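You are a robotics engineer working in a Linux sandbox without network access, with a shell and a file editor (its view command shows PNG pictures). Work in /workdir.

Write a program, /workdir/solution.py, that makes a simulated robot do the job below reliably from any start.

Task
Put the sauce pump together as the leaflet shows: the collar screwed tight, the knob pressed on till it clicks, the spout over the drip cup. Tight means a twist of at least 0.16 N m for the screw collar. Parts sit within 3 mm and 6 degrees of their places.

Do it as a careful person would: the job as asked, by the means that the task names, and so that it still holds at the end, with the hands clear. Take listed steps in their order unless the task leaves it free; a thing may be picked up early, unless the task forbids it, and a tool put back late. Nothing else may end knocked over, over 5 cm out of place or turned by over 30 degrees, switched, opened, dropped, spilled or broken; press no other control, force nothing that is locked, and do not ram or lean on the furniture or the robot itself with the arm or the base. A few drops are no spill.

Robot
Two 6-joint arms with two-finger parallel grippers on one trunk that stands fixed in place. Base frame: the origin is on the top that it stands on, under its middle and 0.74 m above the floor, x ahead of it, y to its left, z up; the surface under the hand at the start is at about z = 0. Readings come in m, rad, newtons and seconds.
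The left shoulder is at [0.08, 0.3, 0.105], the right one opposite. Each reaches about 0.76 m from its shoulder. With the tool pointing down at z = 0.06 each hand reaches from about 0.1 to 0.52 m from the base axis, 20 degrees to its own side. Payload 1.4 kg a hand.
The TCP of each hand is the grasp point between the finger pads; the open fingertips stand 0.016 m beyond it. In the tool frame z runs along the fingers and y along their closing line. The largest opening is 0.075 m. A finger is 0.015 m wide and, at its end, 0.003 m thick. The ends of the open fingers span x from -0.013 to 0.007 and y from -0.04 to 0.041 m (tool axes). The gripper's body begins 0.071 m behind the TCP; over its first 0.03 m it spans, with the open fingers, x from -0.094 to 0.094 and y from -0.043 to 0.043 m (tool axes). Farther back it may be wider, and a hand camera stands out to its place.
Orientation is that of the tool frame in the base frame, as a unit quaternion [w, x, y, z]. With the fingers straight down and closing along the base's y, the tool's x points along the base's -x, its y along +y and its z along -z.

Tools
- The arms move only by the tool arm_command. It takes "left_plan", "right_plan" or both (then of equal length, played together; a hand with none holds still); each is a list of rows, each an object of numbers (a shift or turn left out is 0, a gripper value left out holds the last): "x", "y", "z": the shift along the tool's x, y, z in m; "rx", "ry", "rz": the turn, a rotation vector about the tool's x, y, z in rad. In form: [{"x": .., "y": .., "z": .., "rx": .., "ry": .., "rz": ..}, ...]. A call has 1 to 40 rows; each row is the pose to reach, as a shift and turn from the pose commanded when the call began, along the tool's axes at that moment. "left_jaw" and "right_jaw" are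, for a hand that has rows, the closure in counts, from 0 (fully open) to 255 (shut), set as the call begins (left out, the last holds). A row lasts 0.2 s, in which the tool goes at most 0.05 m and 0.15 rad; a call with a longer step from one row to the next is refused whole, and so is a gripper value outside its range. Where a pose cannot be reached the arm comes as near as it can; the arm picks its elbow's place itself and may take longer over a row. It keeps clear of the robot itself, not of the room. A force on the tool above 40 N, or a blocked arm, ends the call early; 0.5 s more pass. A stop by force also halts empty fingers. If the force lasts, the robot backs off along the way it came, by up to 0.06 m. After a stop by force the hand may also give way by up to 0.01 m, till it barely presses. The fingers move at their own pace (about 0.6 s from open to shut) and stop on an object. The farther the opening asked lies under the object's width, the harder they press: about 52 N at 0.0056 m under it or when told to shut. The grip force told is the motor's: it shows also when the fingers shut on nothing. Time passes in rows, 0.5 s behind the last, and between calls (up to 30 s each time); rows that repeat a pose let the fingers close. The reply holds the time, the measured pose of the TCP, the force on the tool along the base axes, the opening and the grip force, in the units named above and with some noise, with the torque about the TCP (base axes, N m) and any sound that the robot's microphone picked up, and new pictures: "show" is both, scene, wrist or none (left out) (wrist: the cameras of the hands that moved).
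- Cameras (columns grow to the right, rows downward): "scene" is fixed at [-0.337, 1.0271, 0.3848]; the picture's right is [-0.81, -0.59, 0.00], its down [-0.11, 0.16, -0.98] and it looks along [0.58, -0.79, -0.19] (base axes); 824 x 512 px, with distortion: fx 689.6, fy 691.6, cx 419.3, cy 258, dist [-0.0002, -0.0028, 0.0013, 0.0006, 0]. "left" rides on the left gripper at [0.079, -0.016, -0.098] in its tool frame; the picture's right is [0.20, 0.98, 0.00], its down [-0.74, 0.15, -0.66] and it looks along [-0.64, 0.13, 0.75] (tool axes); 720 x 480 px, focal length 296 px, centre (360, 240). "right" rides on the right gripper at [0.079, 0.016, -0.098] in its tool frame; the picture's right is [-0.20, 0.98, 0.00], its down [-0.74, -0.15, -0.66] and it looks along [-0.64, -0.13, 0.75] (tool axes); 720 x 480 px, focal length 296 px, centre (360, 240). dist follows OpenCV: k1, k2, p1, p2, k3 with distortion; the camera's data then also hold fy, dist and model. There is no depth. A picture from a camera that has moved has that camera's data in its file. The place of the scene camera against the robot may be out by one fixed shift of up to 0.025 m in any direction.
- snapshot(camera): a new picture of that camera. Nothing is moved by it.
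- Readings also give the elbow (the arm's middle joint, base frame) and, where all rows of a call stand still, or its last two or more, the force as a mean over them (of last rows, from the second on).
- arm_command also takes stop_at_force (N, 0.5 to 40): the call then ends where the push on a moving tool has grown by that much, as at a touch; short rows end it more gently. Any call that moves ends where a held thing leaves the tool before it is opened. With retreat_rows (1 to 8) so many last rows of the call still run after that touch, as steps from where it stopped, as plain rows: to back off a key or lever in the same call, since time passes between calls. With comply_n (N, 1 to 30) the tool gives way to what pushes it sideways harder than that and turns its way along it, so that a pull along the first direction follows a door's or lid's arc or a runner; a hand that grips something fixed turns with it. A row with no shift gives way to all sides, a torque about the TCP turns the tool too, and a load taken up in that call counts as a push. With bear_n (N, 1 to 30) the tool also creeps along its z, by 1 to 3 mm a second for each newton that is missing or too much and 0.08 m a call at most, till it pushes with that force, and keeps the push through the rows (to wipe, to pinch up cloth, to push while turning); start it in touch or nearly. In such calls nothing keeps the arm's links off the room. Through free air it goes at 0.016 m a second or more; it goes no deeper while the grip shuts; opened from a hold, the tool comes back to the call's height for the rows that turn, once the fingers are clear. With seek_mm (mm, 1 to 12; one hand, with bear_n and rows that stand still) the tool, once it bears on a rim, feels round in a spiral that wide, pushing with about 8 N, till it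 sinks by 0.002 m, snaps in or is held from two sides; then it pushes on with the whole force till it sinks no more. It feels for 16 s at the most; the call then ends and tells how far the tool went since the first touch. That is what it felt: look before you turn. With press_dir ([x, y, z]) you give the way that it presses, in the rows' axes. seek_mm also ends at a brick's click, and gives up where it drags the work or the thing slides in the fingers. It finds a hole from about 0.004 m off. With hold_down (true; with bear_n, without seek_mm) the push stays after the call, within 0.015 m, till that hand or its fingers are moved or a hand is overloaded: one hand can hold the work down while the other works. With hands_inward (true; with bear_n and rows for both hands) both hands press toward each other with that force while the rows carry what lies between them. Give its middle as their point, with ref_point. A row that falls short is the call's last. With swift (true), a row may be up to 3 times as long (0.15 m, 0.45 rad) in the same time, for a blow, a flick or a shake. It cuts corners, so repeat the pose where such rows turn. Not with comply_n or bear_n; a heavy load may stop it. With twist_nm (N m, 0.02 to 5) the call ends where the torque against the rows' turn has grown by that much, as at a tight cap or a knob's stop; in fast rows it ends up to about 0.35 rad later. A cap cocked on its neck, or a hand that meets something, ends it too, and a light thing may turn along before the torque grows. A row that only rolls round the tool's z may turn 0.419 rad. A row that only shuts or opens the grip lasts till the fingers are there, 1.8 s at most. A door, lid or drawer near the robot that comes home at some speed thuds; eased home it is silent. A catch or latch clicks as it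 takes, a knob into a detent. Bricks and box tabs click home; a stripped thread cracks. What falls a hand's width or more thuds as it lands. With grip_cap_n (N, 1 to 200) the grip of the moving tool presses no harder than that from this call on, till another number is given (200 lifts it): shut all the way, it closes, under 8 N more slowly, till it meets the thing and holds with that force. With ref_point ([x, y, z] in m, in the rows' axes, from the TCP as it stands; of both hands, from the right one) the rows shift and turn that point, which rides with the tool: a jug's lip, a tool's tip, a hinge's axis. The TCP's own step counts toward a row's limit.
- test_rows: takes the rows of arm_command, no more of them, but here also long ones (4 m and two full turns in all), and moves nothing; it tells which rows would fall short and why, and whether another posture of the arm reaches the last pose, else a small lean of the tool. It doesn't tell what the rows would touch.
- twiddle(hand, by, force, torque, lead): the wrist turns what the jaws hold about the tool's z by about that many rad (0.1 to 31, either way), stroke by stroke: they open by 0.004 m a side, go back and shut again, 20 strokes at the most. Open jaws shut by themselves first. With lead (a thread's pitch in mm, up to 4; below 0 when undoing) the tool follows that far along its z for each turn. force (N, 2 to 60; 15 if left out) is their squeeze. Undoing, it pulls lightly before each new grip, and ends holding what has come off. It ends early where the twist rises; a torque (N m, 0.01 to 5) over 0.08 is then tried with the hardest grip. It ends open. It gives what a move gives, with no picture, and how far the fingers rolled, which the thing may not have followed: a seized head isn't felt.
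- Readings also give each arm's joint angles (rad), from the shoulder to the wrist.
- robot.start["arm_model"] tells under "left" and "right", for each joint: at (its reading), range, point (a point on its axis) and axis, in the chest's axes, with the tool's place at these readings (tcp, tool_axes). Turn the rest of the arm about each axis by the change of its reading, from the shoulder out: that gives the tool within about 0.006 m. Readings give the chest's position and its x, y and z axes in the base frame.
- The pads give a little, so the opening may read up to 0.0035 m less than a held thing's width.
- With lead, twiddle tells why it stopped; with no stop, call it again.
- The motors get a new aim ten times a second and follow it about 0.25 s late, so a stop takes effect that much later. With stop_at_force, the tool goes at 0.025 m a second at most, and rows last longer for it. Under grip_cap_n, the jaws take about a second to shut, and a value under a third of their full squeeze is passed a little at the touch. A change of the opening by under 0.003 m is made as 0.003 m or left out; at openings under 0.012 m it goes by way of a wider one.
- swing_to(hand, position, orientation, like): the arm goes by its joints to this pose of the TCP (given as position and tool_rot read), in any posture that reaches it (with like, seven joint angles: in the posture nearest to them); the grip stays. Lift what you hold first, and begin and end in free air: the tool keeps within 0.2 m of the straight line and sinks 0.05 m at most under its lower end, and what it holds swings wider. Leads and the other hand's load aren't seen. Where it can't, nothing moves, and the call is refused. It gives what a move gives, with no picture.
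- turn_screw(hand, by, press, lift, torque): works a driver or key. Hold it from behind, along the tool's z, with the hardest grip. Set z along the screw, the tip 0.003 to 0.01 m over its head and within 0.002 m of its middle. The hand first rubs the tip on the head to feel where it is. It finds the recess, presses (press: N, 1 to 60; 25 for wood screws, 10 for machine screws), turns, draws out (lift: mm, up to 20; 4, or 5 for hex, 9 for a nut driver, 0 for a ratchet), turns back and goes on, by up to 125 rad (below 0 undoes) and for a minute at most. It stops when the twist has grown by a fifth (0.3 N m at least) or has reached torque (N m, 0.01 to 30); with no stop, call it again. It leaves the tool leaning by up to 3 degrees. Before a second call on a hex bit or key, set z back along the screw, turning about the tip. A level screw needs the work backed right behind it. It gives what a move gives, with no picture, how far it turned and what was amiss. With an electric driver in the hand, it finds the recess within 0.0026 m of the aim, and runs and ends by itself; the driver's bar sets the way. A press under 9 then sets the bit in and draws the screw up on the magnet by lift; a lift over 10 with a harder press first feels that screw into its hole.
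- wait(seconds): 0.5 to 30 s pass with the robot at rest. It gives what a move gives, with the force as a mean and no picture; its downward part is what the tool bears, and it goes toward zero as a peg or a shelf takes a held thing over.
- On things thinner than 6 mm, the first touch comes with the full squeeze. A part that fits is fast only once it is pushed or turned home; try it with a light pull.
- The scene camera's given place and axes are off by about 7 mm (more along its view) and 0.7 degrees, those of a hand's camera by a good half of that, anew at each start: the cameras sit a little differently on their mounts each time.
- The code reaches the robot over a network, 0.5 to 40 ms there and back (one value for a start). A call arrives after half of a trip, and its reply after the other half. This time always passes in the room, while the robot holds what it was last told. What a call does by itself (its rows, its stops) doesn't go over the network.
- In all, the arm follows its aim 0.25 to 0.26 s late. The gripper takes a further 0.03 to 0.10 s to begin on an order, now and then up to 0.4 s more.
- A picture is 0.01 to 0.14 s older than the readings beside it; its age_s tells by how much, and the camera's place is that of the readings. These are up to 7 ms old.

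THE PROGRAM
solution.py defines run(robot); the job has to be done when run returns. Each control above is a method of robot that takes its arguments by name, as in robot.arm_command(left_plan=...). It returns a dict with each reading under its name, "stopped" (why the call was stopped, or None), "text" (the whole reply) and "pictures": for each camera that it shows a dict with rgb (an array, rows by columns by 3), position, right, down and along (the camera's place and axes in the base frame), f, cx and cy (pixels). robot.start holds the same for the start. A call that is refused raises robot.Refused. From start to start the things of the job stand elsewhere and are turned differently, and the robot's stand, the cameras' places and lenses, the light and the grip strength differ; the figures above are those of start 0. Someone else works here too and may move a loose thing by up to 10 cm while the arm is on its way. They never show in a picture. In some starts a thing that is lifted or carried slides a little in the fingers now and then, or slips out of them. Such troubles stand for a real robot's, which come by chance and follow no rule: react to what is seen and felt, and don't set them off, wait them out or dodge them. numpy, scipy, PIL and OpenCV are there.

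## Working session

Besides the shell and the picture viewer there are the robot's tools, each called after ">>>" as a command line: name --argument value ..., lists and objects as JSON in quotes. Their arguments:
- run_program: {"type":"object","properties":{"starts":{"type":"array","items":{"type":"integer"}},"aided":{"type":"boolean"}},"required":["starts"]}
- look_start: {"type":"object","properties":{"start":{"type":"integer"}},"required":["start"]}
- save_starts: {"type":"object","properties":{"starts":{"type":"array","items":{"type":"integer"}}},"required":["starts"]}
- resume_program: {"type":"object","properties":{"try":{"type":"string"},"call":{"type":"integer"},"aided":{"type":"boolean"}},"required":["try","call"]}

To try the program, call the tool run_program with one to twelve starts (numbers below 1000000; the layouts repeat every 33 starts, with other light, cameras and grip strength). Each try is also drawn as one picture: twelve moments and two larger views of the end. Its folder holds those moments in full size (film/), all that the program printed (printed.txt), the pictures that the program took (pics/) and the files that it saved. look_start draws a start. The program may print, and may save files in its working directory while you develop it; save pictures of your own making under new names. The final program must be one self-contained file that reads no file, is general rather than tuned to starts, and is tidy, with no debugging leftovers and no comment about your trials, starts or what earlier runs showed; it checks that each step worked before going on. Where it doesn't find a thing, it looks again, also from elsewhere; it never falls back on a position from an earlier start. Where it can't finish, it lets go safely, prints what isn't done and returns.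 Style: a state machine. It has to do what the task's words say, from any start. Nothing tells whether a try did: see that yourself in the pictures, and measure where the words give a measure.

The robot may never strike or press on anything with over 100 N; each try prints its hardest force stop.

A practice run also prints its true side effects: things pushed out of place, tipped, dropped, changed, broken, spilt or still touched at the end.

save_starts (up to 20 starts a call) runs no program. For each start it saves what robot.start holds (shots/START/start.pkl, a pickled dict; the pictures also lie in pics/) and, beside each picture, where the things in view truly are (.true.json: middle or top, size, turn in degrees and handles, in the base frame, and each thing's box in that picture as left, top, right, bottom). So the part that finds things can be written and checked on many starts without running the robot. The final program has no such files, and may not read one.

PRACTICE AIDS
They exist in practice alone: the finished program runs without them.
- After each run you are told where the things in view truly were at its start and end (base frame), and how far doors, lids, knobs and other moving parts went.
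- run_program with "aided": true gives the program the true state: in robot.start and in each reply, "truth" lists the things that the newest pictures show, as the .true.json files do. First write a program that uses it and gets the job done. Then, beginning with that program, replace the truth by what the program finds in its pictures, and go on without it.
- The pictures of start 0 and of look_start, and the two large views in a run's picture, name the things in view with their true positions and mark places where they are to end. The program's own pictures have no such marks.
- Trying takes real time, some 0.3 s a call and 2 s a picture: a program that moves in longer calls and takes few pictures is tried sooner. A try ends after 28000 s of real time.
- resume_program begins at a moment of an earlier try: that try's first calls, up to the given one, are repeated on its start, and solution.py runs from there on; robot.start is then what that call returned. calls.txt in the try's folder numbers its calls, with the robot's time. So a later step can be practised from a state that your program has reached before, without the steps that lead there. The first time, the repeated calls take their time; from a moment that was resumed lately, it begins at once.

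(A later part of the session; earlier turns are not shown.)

View /workdir/runs/019_start3/film.png

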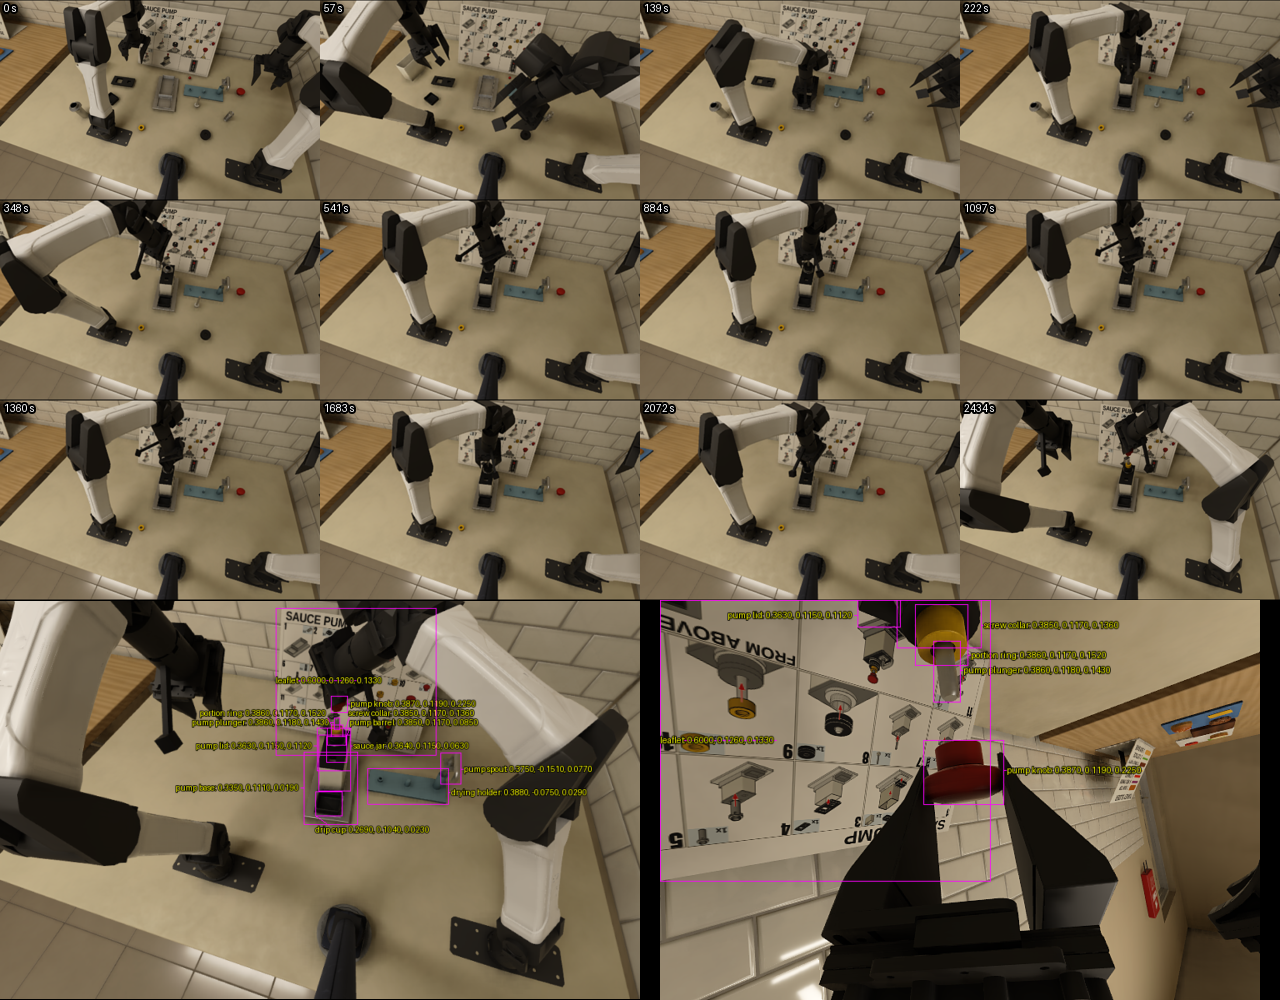

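```bash
cd /workdir/runs; grep -v "^   -[0-9]* z " 019_start3/printed.txt | cut -c1-150 | head -230
```

```text
0 #0 begin
6 #4 survey
81 #82 choose
  cup left cost 0.6 tilt 0 relay False
81 #82 approach
   align [0.2  0.07 0.35] 0.4 {'jar': 0.24, 'lid': 0.57, 'cup': 0.3}
117 #87 grasp
   at grip [-0.12 -0.1  -1.19] [-0.6   1.23 -0.08]
   opening 57.099999999999994 57.5 28.3
122 #90 lift
   held [ 0.51  0.3   0.94  2.01 -0.97  0.6 ] 0.302091160949054
124 #92 carry
127 #95 insert
   align [-0.47  0.72 -0.87] 0.3 {'cup': 0.26, 'base': 0.32, 'holder': 0.4, 'plunger': 0.42}
   align [ 0.25 -0.41  0.86] 0.2 {'cup': 0.29, 'base': 0.37, 'holder': 0.41, 'plunger': 0.42}
   to 6.9: [-0.05 -1.35  7.1 ] [-0.01  0.12 -0.05] 0.3 N
   to 2.9: [-0.82 -0.57  2.76] [ 0.33  0.12 -0.18] 0.3 N
   seen [-0.98 -0.36  2.27] [ 0.22  0.46 -0.27] {'cup': 0.36, 'base': 0.38, 'holder': 0.39, 'plunger': 0.4}
   to 1.5: [0.41 0.91 1.73] [0.07 0.44 0.29] 0.6 N
   down [-3.37 -0.37  4.76] [-0.32  1.24 -0.08]
141 #105 release
147 #108 check
   seated [-0.4  -0.12 -0.07  0.24  0.04 -0.17] 0.3769347220338033 319.0
147 #109 choose
  jar left cost 0.1 tilt 8 relay False
147 #109 approach
   align [-0.28  0.72 -0.34] 0.2 {'jar': 0.47, 'lid': 0.61}
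154 #114 grasp
   at grip [ 0.29  0.09 -0.32] [ 0.32 -0.08 -0.16]
   opening 57.8 57.8 29.5
159 #117 lift
   held [-0.63  0.53  0.35 -0.05  0.44 -0.14] 0.404779436348623
161 #119 carry
166 #122 insert
   align [-1.84 -0.08 -0.15] 0.5 {'jar': 0.32, 'base': 0.3, 'holder': 0.39, 'ball': 0.63}
   align [0.33 0.38 0.24] 0.2 {'jar': 0.33, 'base': 0.35, 'holder': 0.37, 'ball': 0.58}
   to 25.7: [ 0.77 -0.03 25.47] [ 0.   -0.31  0.22] 0.6 N
   to 21.7: [ 0.66  0.07 22.59] [-0.02 -0.54  0.56] 1.4 N
   seen [ 0.34 -0.05 22.52] [ 0.06 -0.57  0.42] {'jar': 0.33, 'base': 0.36, 'holder': 0.4, 'ball': 0.56}
   to 5.0: [0.42 0.05 4.28] [-0.2  -0.12  0.08] -1.1 N
   to 1.8: [-0.14  0.14  1.21] [-0.09 -0.23  0.09] 0.3 N
   to -1.3: [-0.09  0.22  0.73] [ 0.02 -0.11 -0.02] 9.3 N
   down [-0.34 -0.26  0.89] [-0.18  0.02  0.1 ]
184 #134 release
190 #137 check
   seated [-0.02  0.05  0.34  0.08  0.05  0.47] 0.3506565717239442 494.15
190 #138 choose
  lid left cost 2.0 tilt 15 relay False
190 #138 approach
   align [-0.61 -0.36  0.49] 0.3 {'lid': 0.53}
198 #143 grasp
   at grip [-0.04 -0.21 -0.71] [-0.03  0.29 -0.19]
   opening 57.099999999999994 58.0 37.6
202 #146 lift
   held [-0.06 -0.26  0.47 -0.13  0.19  0.19] 0.6411713606957135
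204 #148 carry
209 #151 insert
   align [ 0.41  0.22 -0.55] 0.3 {'lid': 0.61, 'base': 0.55, 'holder': 0.45, 'jar': 0.31, 'ball': 0.59}
   align [-0.44 -0.25  0.02] 0.4 {'lid': 0.63, 'base': 0.59, 'holder': 0.44, 'jar': 0.36, 'ball': 0.51}
   align [-0.4  -0.26 -0.1 ] 0.4 {'lid': 0.62, 'base': 0.57, 'holder': 0.44, 'jar': 0.42, 'ball': 0.58}
   to 9.5: [ 0.15 -0.28  9.79] [-0.4  -0.16  0.09] 0.0 N
   to 5.5: [ 0.55 -0.7   6.09] [-0.42 -0.28  0.2 ] -0.3 N
   seen [ 0.15 -0.67  5.65] [-0.4  -0.23  0.1 ] {'lid': 0.58, 'base': 0.51, 'holder': 0.42, 'jar': 0.49, 'ball': 0.53}
   to 3.5: [ 0.36 -0.35  3.  ] [ 0.18 -0.09 -0.05] -1.1 N
   down [ 0.67 -0.27  3.67] [ 0.08 -0.2   0.  ]
224 #162 release
230 #165 check
   seated [ 0.24  0.44  0.15  0.14 -0.04  0.04] 0.5645061112455886 409.3
230 #166 choose
  barrel left cost 2.1 tilt 30 relay False
230 #166 approach
   align [-0.58  0.08 -0.31] 0.1 {'barrel': 0.45}
237 #171 grasp
   at grip [ 0.17 -0.03 -0.9 ] [-0.28 -0.34 -0.37]
   opening 46.199999999999996 48.0 45.6
241 #174 lift
   held [ 0.41  0.82  1.68  0.62 -0.28  0.19] 0.5114002266614863
243 #176 carry
248 #179 insert
   align [-0.43 -0.4  -1.39] 0.4 {'barrel': 0.43, 'base': 0.66, 'lid': 0.59}
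   align [-0.72 -1.13 -0.62] 0.2 {'barrel': 0.44, 'base': 0.67, 'jar': -0.01, 'lid': 0.59}
   align [ 0.03  0.27 -0.09] 0.3 {'barrel': 0.42, 'base': 0.6, 'jar': 0.01, 'lid': 0.55}
   to 87.5: [ 0.44  0.18 88.86] [0.19 0.1  0.27] 3.0 N
   to 83.5: [ 0.58  0.57 84.02] [0.18 0.09 0.27] 2.9 N
   seen [ 0.19  0.06 83.83] [0.11 0.17 0.24] {'barrel': 0.43, 'base': 0.68, 'lid': 0.54}
   to 14.0: [ 1.14  0.64 14.93] [ 0.09 -0.48  0.06] 1.7 N
   to 14.0: [-0.2   1.03 14.12] [0.19 0.16 0.01] 0.1 N
   to 11.5: [-0.16  0.81 12.04] [ 0.06  0.01 -0.02] 2.1 N
   to 7.5: [0.25 0.49 8.46] [ 0.04 -0.12 -0.02] 1.9 N
   seen [-0.17  0.58  8.4 ] [-0.04  0.14 -0.04] {'barrel': 0.42, 'base': 0.56, 'holder': 0.37, 'lid': 0.46}
   to 6.5: [0.02 0.65 7.31] [ 0.13 -0.12  0.13] 1.0 N
   down [-0.48  0.28  7.24] [-0.01  0.06  0.1 ]
276 #197 release
282 #200 check
   seated [ 0.08 -0.38 -0.05  0.3  -0.39  0.  ] 0.36917573114517416 245.8
282 #201 choose
  ball left cost 1.7 tilt 23 relay False
282 #201 approach
   align [-0.82  0.38 -0.8 ] 0.5 {'base': 0.37, 'holder': 0.4, 'jar': 0.64, 'lid': 0.52, 'ball': 0.57}
289 #207 grasp
   at grip [ 0.67  0.69 -0.5 ] [-0.17  0.6   0.24]
   opening 14.9 15.6 17.9
294 #210 lift
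   held [-3.96 -0.17  2.5  -0.19  1.74 -0.66] 0.6506494868731598
296 #212 carry
301 #215 insert
   align [-0.1   0.64  0.36] 0.6 {'ball': 0.27, 'base': 0.49, 'holder': 0.32, 'jar': 0.5, 'lid': 0.53, 'barrel': 0.37}
   align [-0.38  0.33  0.37] 0.4 {'ball': 0.51, 'base': 0.46, 'holder': 0.36, 'jar': 0.54, 'lid': 0.53, 'barrel': 0.37}
   align [-0.51  0.35 -0.24] 0.5 {'ball': 0.57, 'base': 0.5, 'holder': 0.37, 'jar': 0.47, 'lid': 0.55, 'barrel': 0.36}
   align [ 0.5  -0.91  0.02] 0.2 {'ball': 0.48, 'base': 0.44, 'holder': 0.35, 'jar': 0.49, 'lid': 0.55, 'barrel': 0.34}
   align [-0.48  0.28  0.02] 0.2 {'ball': 0.59, 'base': 0.45, 'holder': 0.35, 'jar': 0.47, 'lid': 0.54, 'barrel': 0.34}
   to 97.5: [-1.16  0.66 97.3 ] [-0.03  0.29 -0.05] 0.1 N
   to 97.0: [-1.19  0.48 97.28] [-0.03  0.17 -0.16] 0.0 N
   seen [-1.08  0.46 97.16] [-0.03  0.22 -0.14] {'ball': 0.39, 'base': 0.46, 'holder': 0.38, 'jar': 0.47, 'lid': 0.54, 'barrel': 0.36}
   to 98.0: [ 0.27  0.24 98.75] [-0.16 -0.24 -0.04] -2.5 N
   down [ 0.16  0.35 98.78] [-0.11 -0.16 -0.09]
319 #231 release
325 #234 check
   seated [0. 0. 0. 0. 0. 0.] 0.0 0
325 #235 choose
  spring left cost 1.7 tilt 38 relay False
325 #235 approach
   align [-0.42 -0.27  0.62] 0.3 {'holder': 0.48, 'spout': 0.43, 'plunger': 0.5, 'spring': 0.34}
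336 #242 grasp
   at grip [-1.45  0.43  0.09] [-0.31 -0.01 -0.15]
   opening 22.9 22.6 10.4
341 #245 lift
   held [ 0.73  0.02  0.29  0.53 -0.13  0.89] 0.23964415561377184
343 #247 carry
348 #250 insert
   align [-2.47  0.32  1.01] 5.6 {'spring': 0.39, 'holder': 0.41, 'jar': 0.7, 'lid': 0.56, 'barrel': 0.33}
   align [ 1.25 -1.79  0.29] 3.5 {'spring': 0.4, 'holder': 0.4, 'jar': 0.62, 'lid': 0.54, 'barrel': 0.35}
   align [-1.77  1.24 -1.77] 0.6 {'spring': 0.35, 'holder': 0.36, 'jar': 0.7, 'lid': 0.5, 'barrel': 0.33}
   align [ 0.45  0.01 -0.33] 0.3 {'spring': 0.31, 'holder': 0.35, 'jar': 0.7, 'lid': 0.52, 'barrel': 0.31}
   to 85.5: [ 0.11 -0.   85.8 ] [0.12 0.11 0.27] 0.5 N
   to 81.5: [ 0.37 -0.23 82.9 ] [ 0.02 -0.02  0.08] 1.1 N
   seen [ 0.56 -0.25 82.95] [0.02 0.01 0.22] {'spring': 0.3, 'holder': 0.35, 'jar': 0.71, 'lid': 0.57, 'barrel': 0.28}
   to 55.0: [ 3.06 -1.45 57.93] [-0.4  -0.92 -0.3 ] -0.7 N
   to 55.4: [ 3.1  -0.43 57.58] [-0.02 -0.48 -0.07] -1.7 N
   down [-5.51  1.7  57.37] [-0.29  1.18  0.08]
370 #267 release
376 #270 check
   seated [0. 0. 0. 0. 0. 0.] 0.0 0
376 #271 choose
  plunger left cost 0.3 tilt 23 relay False
376 #271 approach
   align [ 0.22 -0.12 -0.62] 0.2 {'base': 0.61, 'holder': 0.47, 'spout': 0.39, 'plunger': 0.52, 'collar': 0.49}
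382 #277 grasp
   at grip [-0.9  -0.48 -0.87] [ 0.02 -0.29  0.12]
   opening 9.0 10.0 40.5
387 #280 lift
   held [-0.1   0.36  0.48 -0.41 -0.17 -0.13] 0.4921355169584307
389 #282 carry
393 #285 insert
   align [ 0.76 -0.02 -0.26] 0.5 {'plunger': 0.57, 'base': 0.47, 'holder': 0.34, 'jar': 0.58, 'lid': 0.65, 'barrel': 0.41}
   align [-0.42 -0.09  0.3 ] 0.1 {'plunger': 0.58, 'base': 0.49, 'jar': 0.58, 'lid': 0.63, 'barrel': 0.38}
   to 25.5: [ 0.33 -0.25 25.78] [-0.03 -0.07 -0.07] 2.3 N
   to 21.5: [ 0.81 -0.12 22.07] [ 0.02 -0.19  0.06] 2.1 N
   seen [ 0.63 -0.7  21.92] [-0.   -0.36 -0.04] {'plunger': 0.5, 'base': 0.48, 'holder': 0.31, 'jar': 0.58, 'lid': 0.59, 'barrel': 0.39}
   to 5.0: [1.17 0.11 5.14] [-0.44 -0.36  0.27] 2.0 N
   to 2.6: [ 0.61 -0.07  1.76] [ 0.15 -0.14 -0.1 ] -1.2 N
   to -0.7: [ 0.19 -1.12 -1.26] [-0.21 -0.2  -0.18] 0.3 N
   to -3.8: [ 1.04  0.07 -2.83] [ 0.11 -0.38 -0.22] 0.7 N
   to -5.3: [ 0.51 -0.82 -4.75] [-0.16 -0.32 -0.04] 0.3 N
   to -7.2: [ 0.55 -1.5  -7.85] [-0.16 -0.21  0.07] -0.2 N
   to -10.4: [  0.92  -0.11 -10.35] [-0.33  0.09  0.04] 2.6 N
   down [ 0.85 -0.74 -9.46] [-0.29 -0.01  0.02]
424 #301 release
429 #304 check
   seated [-0.24  0.02  9.29 -1.32  1.    0.  ] 0.2855202612798279 150.05
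429 #305 choose
  collar left cost 1.0 tilt 23 relay False
429 #305 approach
   align [ 0.4   0.62 -0.24] 0.2 {'holder': 0.54, 'spout': 0.45, 'collar': 0.56}
437 #310 grasp
   at grip [-0.18  0.76 -0.7 ] [ 0.11 -0.21  0.03]
   opening 40.9 42.0 45.8
442 #313 lift
   held [ 0.07  0.01  0.68 -0.45  0.02  0.88] 0.5576032822894517
444 #315 carry
449 #318 insert
   align [-0.67 -1.58 -0.14] 0.3 {'collar': 0.49, 'base': 0.49, 'jar': 0.6, 'lid': 0.75, 'barrel': 0.32, 'plunger': 0.28}
   align [0.16 0.71 0.59] 0.4 {'collar': 0.48, 'base': 0.54, 'jar': 0.6, 'lid': 0.72, 'barrel': 0.36, 'plunger': 0.28}
   align [ 0.83 -0.63  0.11] 0.4 {'collar': 0.52, 'base': 0.51, 'jar': 0.62, 'lid': 0.73, 'barrel': 0.33, 'plunger': 0.28}
   align [-0.23  0.29 -0.05] 0.1 {'collar': 0.49, 'base': 0.49, 'jar': 0.58, 'lid': 0.72, 'barrel': 0.34, 'plunger': 0.3}
   to 77.8: [ 0.18  0.37 77.4 ] [0.1  0.1  0.07] 0.1 N
   to 73.8: [ 0.01  0.39 73.48] [0.1  0.11 0.08] 0.3 N
   seen [-0.09  0.36 73.61] [0.06 0.04 0.09] {'collar': 0.48, 'base': 0.54, 'jar': 0.57, 'lid': 0.74, 'barrel': 0.34, 'plunger': 0.33}
   to 5.0: [ 0.78 -0.24  5.54] [ 0.11 -0.29  0.01] -0.0 N
   to 3.0: [ 0.64 -0.85  5.05] [-0.22 -0.7  -0.04] 3.1 N
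   down [ 0.98 -0.3   4.74] [-0.13 -0.81  0.59]
473 #333 screw
   sweep -85.0 70.00000000000001
   base yaw -83.05351593725504 [ 0.73 -1.22  4.12]
   sweep -155.0 0.0
   base yaw -83.03836765575221 [0.15 0.04 3.4 ]
   sweep -155.0 0.0
   base yaw -83.01027445573351 [0.11 1.11 2.56]
   sweep -155.0 0.0
   base yaw -82.99293969642316 [-0.07  1.13  1.3 ]
   sweep -160.0 0.0
   base yaw -82.97957624199977 [-0.37  0.44 -0.45]
   sweep -160.0 0.0
   base yaw -82.96913701785562 [-0.95 -1.45 -2.95]
   sweep -160.0 0.0
   base yaw -82.95855924679726 [-0.23  1.34 -2.21]
   sweep -160.0 0.0
   base yaw -82.96078693157273 [-0.55 -0.43 -3.29]
2356 #741 release
2362 #744 check
   seated [ 0.16 -0.22 -3.67 -0.82 -0.26 -0.  ] 0.3380835993938146 139.9
2362 #745 choose
  ring left cost 2.2 tilt 22 relay False
2362 #745 approach
   align [ 0.72 -0.6  -0.  ] 0.3 {'cup': 0.3, 'ring': 0.49}
2369 #751 grasp
   at grip [-1.64 -0.45 -0.73] [-0.24 -0.23 -0.  ]
   at grip [2.   1.53 0.76] [-0.14  0.02  0.06]
   at grip [-0.98 -1.09 -0.13] [0.32 0.06 0.27]
   opening 24.799999999999997 25.7 16.4
2378 #758 lift
   held [-1.99  0.76  3.35  0.29  2.13 -0.59] 0.38422455443849424
2380 #760 carry
2384 #763 insert
   align [ 0.83 -0.63  0.13] 0.4 {'ring': 0.33, 'base': 0.44, 'jar': 0.64, 'lid': 0.69, 'barrel': 0.46, 'plunger': 0.43, 'collar': 0.28}
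   align [0.04 0.3  0.01] 0.2 {'ring': 0.33, 'base': 0.45, 'jar': 0.63, 'lid': 0.68, 'barrel': 0.47, 'plunger': 0.37, 'collar': 0.31}
   to 63.0: [ 0.93  0.1  62.84] [ 0.25 -0.06  0.01] 0.4 N
   to 59.0: [ 0.51 -0.59 59.17] [ 0.25 -0.03 -0.03] -0.2 N
   seen [ 3.8  -1.95 58.69] [-1.23  3.12  0.8 ] {'ring': 0.38, 'base': 0.43, 'jar': 0.61, 'lid': 0.68, 'barrel': 0.44, 'plunger': 0.35, 'collar': 0.36
   to 15.0: [ 0.24 -1.65 15.76] [-0.18 -0.08 -0.29] -2.6 N
```

```bash
cd /workdir/runs; grep "^   -[0-9]* z " 019_start3/printed.txt | awk 'NR%9==0 || NR>345' | cut -c1-130; echo; grep -v "^   -[0-9]* z " 019_start14/printed.txt | cut -c1-150 | head -60
```

```text
   -27 z 4.1 twist 0.15 [-0.06, 0.08, 0.04] [ 0.8  -0.32  4.15] [ 1.32  8.18  0.47 30.2  -1.55 -8.67]
   -54 z 4.2 twist 0.13 [-0.06, 0.08, 0.07] [-2.12  0.65  1.8 ] [ 2.3   4.63  4.07 18.31  3.95 -6.09]
   -81 z 3.4 twist 0.04 [0.05, 0.03, 0.09] [-3.18  0.92  3.63] [ 3.68  2.42  6.06  4.31  8.68 -2.17]
   -108 z 5.3 twist -0.11 [0.08, -0.07, 0.06] [ 1.62 -2.07  7.87] [  3.58   4.62   2.99  16.8  -11.74   5.7 ]
   -135 z 5.4 twist -0.13 [0.11, -0.11, 0.08] [ 2.2  -2.13  5.98] [ 5.69  4.72  3.68 27.78 -1.28  7.06]
   -162 z 5.2 twist -0.02 [0.01, -0.06, 0.05] [-2.16  0.61  0.15] [ 4.21  5.06  2.38 32.03  0.78  2.04]
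   -189 z 4.4 twist -0.00 [-0.03, 0.0, 0.09] [-2.39  0.91  2.85] [ 2.27  6.18  0.75 31.78  9.54  4.42]
   -216 z 4.1 twist 0.03 [-0.05, -0.02, 0.08] [ 0.38 -0.1   6.97] [ 0.63  1.52  7.52 16.3  15.23  0.34]
   -243 z 3.5 twist -0.12 [0.06, -0.03, 0.05] [-3.15  2.41  1.52] [  1.38   7.72  -2.47  12.49 -11.85   6.66]
   -270 z 3.4 twist -0.14 [0.11, 0.05, 0.07] [ 2.09 -2.18  8.6 ] [  2.47  11.68  -6.94  32.48 -12.28   4.81]
   -297 z 3.2 twist -0.08 [-0.06, -0.12, 0.07] [-1.2  -0.22  2.7 ] [ 4.56  6.55  0.32 36.28 -1.75  3.37]
   -324 z 3.1 twist 0.02 [-0.09, -0.16, 0.06] [-2.4   0.97  2.37] [ 4.38  0.59  6.53 31.57  4.65 -1.79]
   -351 z 2.7 twist 0.07 [0.05, 0.15, 0.06] [ 2.43 -1.8   9.18] [ 3.59  4.75  2.35 29.7  12.36 -2.02]
   -378 z 2.2 twist 0.08 [-0.11, 0.09, 0.09] [-1.93  0.77  3.63] [-3.88  2.36  6.45 14.   15.53 -3.55]
   -405 z 2.4 twist -0.01 [0.01, -0.13, 0.09] [ 0.37 -0.12  5.21] [ -0.06   2.63   5.93   9.2  -11.31  -1.46]
   -432 z 2.6 twist -0.13 [0.04, 0.1, 0.08] [ 3.23 -1.95  6.63] [ 1.06 11.29 -7.19 39.25 -9.08  3.06]
   -459 z 2.7 twist 0.00 [-0.02, -0.04, 0.05] [ 1.59 -2.07  3.15] [ 3.7   5.73  0.82 37.82 -0.11 -3.36]
   -486 z 2.1 twist -0.02 [0.01, -0.13, 0.12] [ 1.92 -2.    6.42] [ 6.7  -0.06  7.68 25.88  9.72  1.94]
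   -513 z 1.8 twist 0.07 [0.01, 0.08, 0.05] [-2.24 -0.18  2.86] [ 5.21  3.4   4.01 25.49 16.55 -2.18]
   -540 z 1.1 twist -0.02 [-0.11, 0.0, 0.07] [-3.19  0.81  3.15] [-1.   -0.89 11.02  2.25 14.49  1.68]
   -567 z 1.0 twist -0.08 [0.04, -0.07, 0.05] [ 1.54 -2.07  7.44] [ 3.2   5.1   3.61 16.53 -8.58  2.54]
   -594 z 1.0 twist 0.00 [-0.01, 0.1, 0.09] [ 2.46 -1.73  7.58] [ 1.77  3.32  5.17 27.09 -6.81 -4.64]
   -621 z 1.3 twist 0.09 [-0.09, -0.13, 0.06] [-1.47  0.46  0.07] [-1.72  3.02  6.11 31.25 -3.36 -7.9 ]
   -648 z 0.2 twist 0.11 [-0.13, 0.05, 0.09] [-2.11  0.43  3.77] [ 1.34  0.1  10.42 23.86  4.77 -7.37]
   -675 z -0.6 twist 0.17 [0.09, 0.21, 0.1] [ 1.31 -0.93  8.55] [  2.79   4.33   3.19  21.28  14.45 -10.12]
   -702 z -1.1 twist 0.13 [0.08, 0.19, 0.06] [-2.86  0.2   4.03] [ 0.57  7.31 -0.74  8.2  12.41 -7.92]
   -729 z -1.4 twist -0.06 [-0.01, -0.12, 0.01] [ 2.38 -1.48  4.85] [ -0.11   5.65   1.64  21.54 -12.09  -0.86]
   -756 z -1.8 twist -0.09 [0.12, -0.03, 0.08] [ 1.41 -1.7   3.65] [ 4.12 11.07 -6.39 41.46 -2.03  0.58]
   -783 z -1.9 twist -0.06 [0.04, -0.03, 0.09] [-1.68  0.24  0.05] [ 3.99  3.5   1.28 38.86  7.98  3.25]
   -810 z -2.0 twist 0.07 [0.06, 0.15, 0.07] [ 2.28 -1.7   5.23] [ 2.26  8.5  -2.97 40.99 14.53 -2.58]
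   -837 z -2.8 twist 0.14 [0.04, 0.1, 0.07] [-2.49  0.03  1.4 ] [ 3.   10.88 -6.48 31.61 22.29 -4.07]
   -864 z -2.8 twist -0.01 [-0.07, -0.12, 0.03] [ 1.83 -1.45  7.54] [ -0.46   8.16  -2.88   8.68 -11.36  -2.93]
   -891 z -2.7 twist 0.02 [-0.06, -0.09, 0.07] [ 1.78 -0.98  5.37] [ -0.12   8.33  -2.69  30.49 -12.26 -10.8 ]
   -918 z -2.4 twist -0.05 [-0.07, -0.06, 0.04] [ 2.46 -1.29  0.51] [ 1.75  9.81 -5.25 46.19 -3.1  -3.75]
   -945 z -3.3 twist -0.04 [-0.09, 0.13, 0.09] [ 1.19 -0.7   5.76] [ 6.84  4.03  1.63 40.28 14.28 -0.9 ]
   -972 z -3.4 twist 0.11 [-0.07, 0.08, 0.08] [-1.45 -0.47  2.07] [ 2.57  3.39  2.24 38.33 15.95 -5.77]
   -999 z -4.1 twist 0.14 [0.0, 0.17, 0.06] [-2.53 -1.22  4.23] [ 3.11  5.54 -0.48 27.38 25.58 -5.4 ]
   -1026 z -2.8 twist -0.11 [0.09, 0.02, 0.07] [-0.97  0.07  4.95] [  2.9   13.2   -8.71  17.53 -10.5    2.97]
   -1038 z -2.7 twist -0.03 [0.01, -0.09, 0.07] [-2.72  1.98  2.15] [ -2.24   6.39   0.58  16.93 -10.92  -2.98]
   -1041 z -2.7 twist 0.07 [0.0, -0.05, 0.05] [-1.17  0.92  2.67] [  0.98   2.75   5.9   13.94 -12.75 -10.59]
   -1044 z -2.7 twist -0.03 [-0.04, -0.13, 0.05] [ 1.28 -1.31  6.76] [ 1.87  1.12  8.06 15.75 -9.3  -2.13]
   -1047 z -2.6 twist -0.08 [0.07, 0.03, 0.06] [ 0.87 -1.19  5.21] [ 2.61  5.22  2.72 22.76 -7.81  0.16]
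   -1050 z -2.6 twist -0.04 [0.0, -0.06, 0.07] [ 2.15 -1.95  6.49] [ 2.74  2.56  5.91 21.28 -7.33 -3.08]
   -1053 z -2.6 twist -0.00 [0.07, -0.07, 0.07] [-0.85  0.52  2.56] [ 2.9   1.81  7.01 21.43 -5.68 -6.5 ]
   -1056 z -2.6 twist 0.03 [0.0, -0.02, 0.11] [ 1.02 -0.92  5.28] [ 2.17  0.38  8.73 21.29 -8.7  -8.34]
   -1059 z -2.5 twist -0.00 [0.03, 0.02, 0.06] [ 2.97 -1.97  6.11] [ 2.71  0.69  8.67 22.69 -6.44 -5.37]
   -1062 z -2.7 twist -0.11 [0.03, 0.12, 0.1] [ 2.65 -2.09  8.55] [ 2.11  7.02 -1.62 35.12 -5.59  1.37]
   -1065 z -2.7 twist -0.02 [0.18, 0.06, 0.12] [ 2.01 -2.19  7.67] [ 2.91  8.8  -3.45 37.61 -6.25 -7.22]
   -1068 z -2.6 twist 0.02 [-0.02, 0.02, 0.18] [ 0.21 -0.31  4.15] [ -2.15   7.62  -1.86  37.9  -10.26  -8.96]
   -1071 z -2.4 twist 0.13 [0.0, 0.07, 0.2] [ 3.28 -2.8   6.48] [ -0.46   5.45   1.85  33.4   -9.88 -17.23]
   -1074 z -2.5 twist 0.12 [0.03, -0.14, 0.22] [-1.44  0.04  0.16] [  3.28   5.41   0.77  35.84  -5.14 -17.72]
   -1077 z -2.5 twist 0.11 [0.1, 0.03, 0.25] [ 3.34 -2.77  7.09] [  2.23  10.11  -5.59  43.51  -5.72 -17.31]
   -1080 z -2.1 twist 0.20 [0.04, -0.02, 0.28] [ 2.86 -2.91  2.75] [ -0.59   4.06   4.32  34.32  -7.33 -23.44]
   -1083 z -2.4 twist 0.25 [0.04, -0.12, 0.29] [ 1.55 -2.5   4.24] [  1.01   7.87  -3.44  42.99  -7.58 -28.33]
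   -1086 z -2.5 twist 0.18 [0.11, -0.01, 0.33] [ 2.91 -3.11  6.03] [  2.27   7.79  -3.21  44.54  -2.13 -22.74]
   -1089 z -2.5 twist 0.25 [0.02, -0.12, 0.33] [-0.41 -0.99  1.24] [ -0.01  10.76  -7.29  50.47  -3.12 -29.03]
   -1092 z -2.9 twist 0.21 [0.04, -0.17, 0.35] [-2.86 -0.78  1.2 ] [  3.69  -0.71   7.07  38.75   1.76 -24.79]
   -1095 z -2.6 twist 0.43 [0.02, -0.03, 0.51] [ 1.78 -2.97  3.66] [  1.44   4.94   1.76  43.52  -2.02 -44.86]

0 #0 begin
6 #4 survey
79 #82 choose
  cup left cost 1.4 tilt 0 relay False
79 #82 approach
   align [1.13 0.19 0.23] 0.1 {'base': 0.32, 'barrel': 0.44, 'cup': 0.35}
114 #87 grasp
   at grip [-0.27 -0.28 -1.55] [ 0.05  0.07 -0.07]
   at grip [ 0.84 -1.42  1.18] [-0.05 -0.07  0.46]
   opening 57.2 57.5 28.2
120 #92 lift
   held [ 0.28  1.09 -0.92  0.11 -0.08  0.36] 0.29358218199182345
122 #94 carry
126 #97 insert
   align [-0.13 -1.83 -0.21] 0.5 {'cup': 0.23, 'base': 0.29, 'spring': 0.31, 'ball': 0.41}
   to 6.9: [ 0.34 -0.77  6.31] [-0.08 -0.1   0.22] -0.4 N
   to 2.9: [0.58 0.28 3.77] [0.25 0.11 0.44] -0.5 N
   seen [ 0.3  -0.32  3.38] [ 0.15 -0.24  0.28] {'cup': 0.27, 'base': 0.28, 'spring': 0.34, 'ball': 0.23}
   to 0.9: [-0.1   0.85  0.46] [ 0.16 -0.05  0.63] 2.1 N
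   to -2.0: [-0.63  0.53 -0.09] [ 0.05 -0.07  0.4 ] 9.4 N
   down [-0.29  0.59  0.26] [-0.01 -0.    0.48]
139 #106 release
145 #109 check
   seated [-0.56 -0.34  0.54 -0.84  0.15  0.25] 0.3411345182214155 312.0
145 #110 choose
  jar left cost 0.6 tilt 30 relay False
145 #110 approach
   align [ 0.22  0.63 -0.89] 0.3 {'jar': 0.38}
152 #116 grasp
   at grip [-0.87  0.21 -1.34] [ 0.03 -0.11  0.08]
   opening 57.8 57.8 29.2
157 #119 lift
   held [ 0.33  0.67  1.46 -0.16 -0.14  0.25] 0.3669857706648241
158 #121 carry
163 #124 insert
   align [-0.78 -0.7   1.05] 0.6 {'jar': 0.36, 'base': 0.65, 'lid': 0.44}
   align [-0.06  0.6  -0.  ] 0.3 {'jar': 0.37, 'base': 0.72, 'lid': 0.46}
   align [-0.24  0.49 -0.55] 0.4 {'jar': 0.36, 'base': 0.69, 'lid': 0.45}
   to 25.7: [-0.81  0.26 24.7 ] [-0.2  -0.21  0.08] -0.4 N
   to 21.7: [-0.48 -0.4  21.37] [-0.19 -0.31  0.08] -0.3 N
   seen [-0.37 -0.24 21.69] [-0.18 -0.39  0.08] {'jar': 0.37, 'base': 0.75, 'lid': 0.46}
   to 5.0: [0.06 0.13 4.56] [ 0.39 -0.02 -0.24] -0.0 N
   to 2.1: [0.4  0.96 0.93] [0.3  0.09 0.1 ] 2.3 N
   to -1.6: [0.7  0.87 0.62] [0.16 0.09 0.18] 4.8 N
   down [0.67 0.25 1.09] [0.19 0.28 0.11]
184 #138 release
189 #141 check
   seated [ 1.17  0.2   0.13 -0.89 -0.01 -0.65] 0.3617488260847646 454.85
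189 #142 choose
  lid left cost 1.6 tilt 7 relay False
189 #142 approach
   align [-0.24 -0.05 -0.56] 0.5 {'base': 0.44, 'jar': 0.41, 'lid': 0.56, 'plunger': 0.68}
197 #147 grasp
   at grip [-0.03 -0.3  -0.11] [0.39 0.32 0.11]
   opening 57.2 58.0 35.2
201 #150 lift
   held [ 0.17 -0.8   0.21 -0.33 -0.15  0.13] 0.5562374787776005
203 #152 carry
208 #155 insert
   align [0.33 1.21 0.38] 0.2 {'lid': 0.41, 'base': 0.59, 'jar': 0.34, 'ball': 0.34}
```

View /workdir/runs/019_start14/film.png

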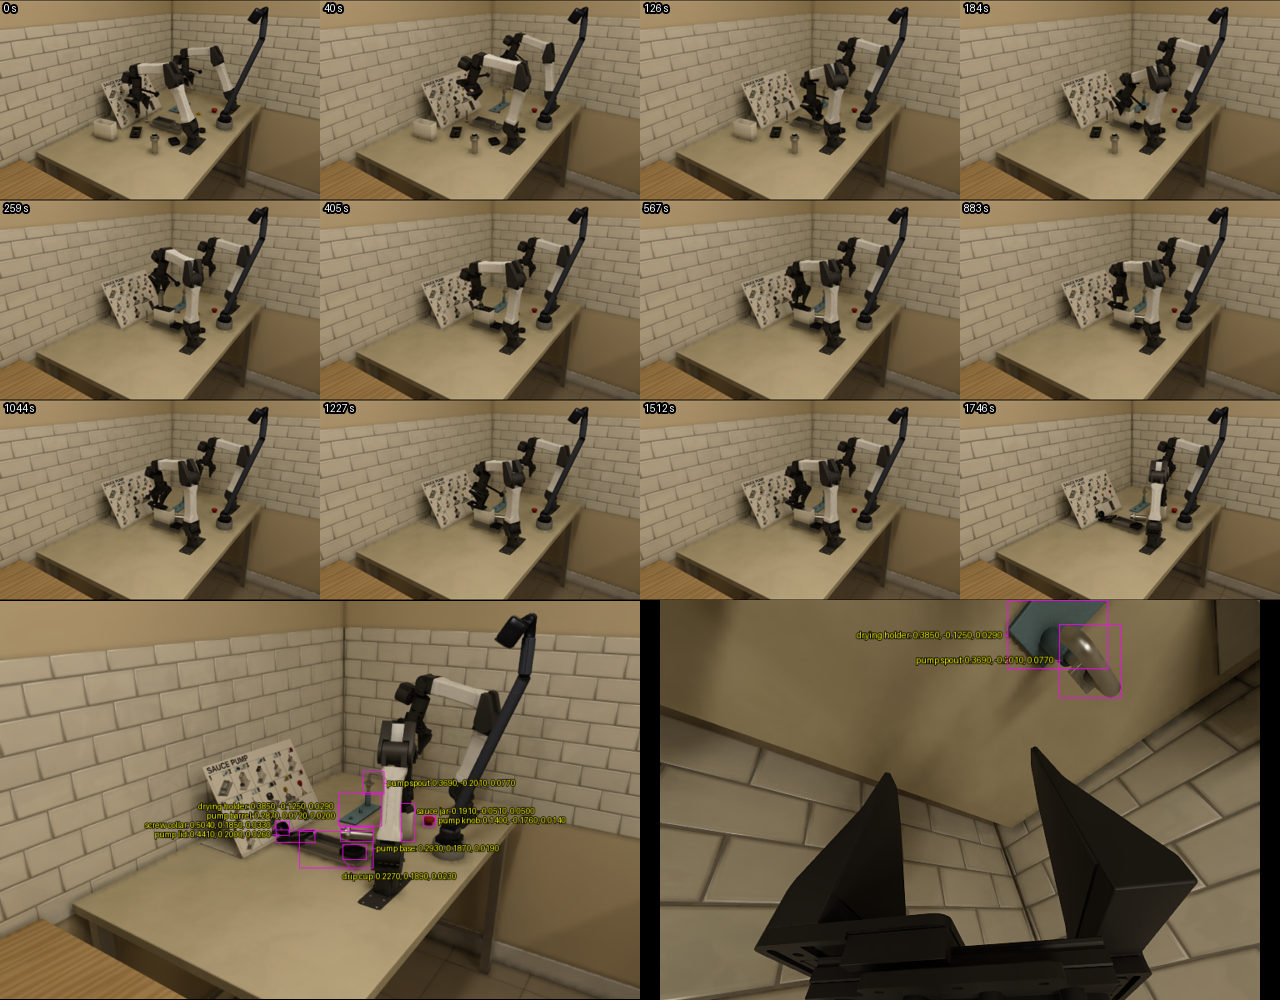

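```bash
cd /workdir/runs; grep -v "^   -[0-9]* z " 019_start14/printed.txt | cut -c1-150 | sed -n 60,125p; grep -n "" 019_start14/calls.txt | sed -n 168,185p | cut -c1-220
```

```text
   align [0.33 1.21 0.38] 0.2 {'lid': 0.41, 'base': 0.59, 'jar': 0.34, 'ball': 0.34}
   align [-0.1  -0.45 -0.11] 0.3 {'lid': 0.4, 'base': 0.63, 'jar': 0.34, 'ball': 0.15}
   to 9.5: [-0.64 -0.14  9.83] [-0.13 -0.21 -0.09] -0.0 N
   to 5.5: [-0.45 -0.36  6.07] [-0.14 -0.34 -0.07] -0.4 N
   seen [-0.88 -0.55  5.71] [-0.18 -0.36 -0.15] {'lid': 0.38, 'base': 0.61, 'jar': 0.5, 'ball': 0.07}
   to 3.5: [-0.04  0.78  2.18] [0.35 0.1  0.38] -1.8 N
   down [-0.    0.36  2.9 ] [0.21 0.08 0.32]
220 #164 release
225 #167 check
   seated [-0.39 -0.12 -0.21  0.48  0.17  0.49] 0.48497089947766575 432.0
225 #168 choose
  barrel left cost 1.7 tilt 23 relay False
225 #168 approach
   align [-0.44  0.43  0.28] 0.3 {'barrel': 0.41}
232 #173 grasp
   at grip [-0.11  0.22 -0.85] [-0.02 -0.03 -0.13]
   opening 46.199999999999996 48.0 47.1
237 #176 lift
   held [ 0.   -0.08  1.03  0.08  0.01 -0.18] 0.4460273854440826
238 #178 carry
243 #181 insert
   align [ 2.7  -0.97 -0.22] 1.2 {'barrel': 0.4, 'base': 0.71, 'jar': 0.03, 'lid': 0.54, 'plunger': 0.45}
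   align [ 1.14 -0.05  0.27] 0.3 {'barrel': 0.38, 'base': 0.8, 'jar': -0.13, 'lid': 0.55, 'plunger': 0.36}
   align [-0.13 -0.51  0.48] 0.2 {'barrel': 0.39, 'base': 0.76, 'jar': -0.08, 'lid': 0.55, 'plunger': 0.35}
   to 87.5: [-1.16 -0.32 87.05] [ 0.02  0.14 -0.06] -0.8 N
   to 83.5: [-1.37 -0.06 85.11] [-0.05 -0.33 -0.06] 5.1 N
   seen [-1.92  0.13 85.38] [ 0.05 -0.36 -0.12] {'barrel': 0.41, 'base': 0.67, 'lid': 0.56, 'plunger': 0.48}
   align [-0.86  0.71  1.08] 0.3 {'barrel': 0.39, 'base': 0.78, 'jar': -0.03, 'lid': 0.57, 'plunger': 0.51}
   align [ 0.37 -0.07 -1.36] 0.5 {'barrel': 0.4, 'base': 0.72, 'jar': -0.04, 'lid': 0.48, 'plunger': 0.4}
   to 87.5: [ 0.37  0.21 87.9 ] [-0.29 -0.05 -0.11] -0.2 N
   to 83.5: [ 2.79 -0.51 85.02] [-0.24 -0.42 -0.09] -3.1 N
   seen [ 2.68 -0.44 85.03] [-0.22 -0.41 -0.13] {'barrel': 0.42, 'base': 0.75, 'jar': -0.03, 'lid': 0.52, 'plunger': 0.4}
   to 14.0: [ 0.92 -0.14 14.09] [ 0.3  -0.01  0.22] -2.5 N
   to 14.0: [ 1.14  1.11 14.9 ] [ 0.25 -0.03  0.36] -0.8 N
   to 11.5: [ 2.57  0.51 14.03] [ 0.13 -0.25  0.23] -1.2 N
   to 7.5: [2.23 0.78 9.89] [ 0.14 -0.02  0.32] 0.0 N
   seen [1.52 0.11 9.8 ] [0.15 0.18 0.14] {'barrel': 0.37, 'base': 0.66, 'lid': 0.51, 'ball': 0.23}
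   to 7.3: [ 0.73 -0.14  7.79] [ 0.19  0.18 -0.08] -0.9 N
   to 6.5: [ 0.85 -0.09  7.49] [ 0.19  0.17 -0.07] -0.9 N
   down [1.17 0.1  7.43] [ 0.21  0.25 -0.1 ]
283 #208 release
288 #211 check
   seated [-0.04  1.07  0.12  0.32  0.06  0.  ] 0.3830435285349136 258.5
288 #212 choose
  ball left cost 1.1 tilt 15 relay False
288 #212 approach
   align [ 0.08 -0.25 -1.33] 0.3 {'holder': 0.54, 'ring': 0.33, 'ball': 0.7}
295 #217 grasp
   at grip [1.08 1.09 0.4 ] [ 0.19  0.11 -0.12]
   opening 15.1 15.6 17.7
300 #220 lift
   held [-0.06  0.05 -0.05 -0.31 -0.12  0.37] 0.6827078160938522
302 #222 carry
306 #225 insert
   align [-1.63 -0.37 -0.03] 0.5 {'ball': 0.54, 'base': 0.7, 'lid': 0.66, 'barrel': 0.34}
   align [-0.63  0.32 -0.71] 0.2 {'ball': 0.59, 'base': 0.68, 'lid': 0.65, 'barrel': 0.38}
   align [ 0.64 -0.85  0.97] 0.4 {'ball': 0.52, 'base': 0.78, 'lid': 0.67, 'barrel': 0.34}
   align [-0.21  0.21 -0.87] 0.4 {'ball': 0.42, 'base': 0.68, 'lid': 0.65, 'barrel': 0.34}
   to 97.5: [-0.08  0.33 97.62] [ 0.21 -0.15  0.13] 0.3 N
   to 95.0: [-0.18 -0.3  95.59] [ 0.17 -0.51  0.01] -0.3 N
   seen [ 0.12 -0.25 95.74] [ 0.19 -0.57  0.06] {'ball': 0.51, 'base': 0.76, 'lid': 0.64, 'barrel': 0.35}
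   to 96.0: [ 0.52  1.   97.22] [-0.03 -0.19  0.27] -4.0 N
   to 96.0: [-1.86 -0.09 95.44] [ 0.2   0.25 -0.17] -0.4 N
   down [-1.53  0.46 95.61] [0.23 0.21 0.03]
325 #239 release
330 #242 check
168:168 225.3 s snapshot
169:169 226.0 s test_rows
170:170 230.1 s arm_command
171:171 230.1 s snapshot
172:172 232.3 s arm_command
173:173 232.3 s snapshot
174:174 234.7 s arm_command
175:175 234.7 s snapshot
176:176 236.6 s arm_command
177:177 238.3 s arm_command
178:178 238.3 s snapshot
179:179 238.7 s test_rows
180:180 243.4 s arm_command
181:181 243.4 s snapshot
182:182 243.6 s test_rows
183:183 245.9 s arm_command
184:184 245.9 s snapshot
185:185 248.1 s arm_command
```

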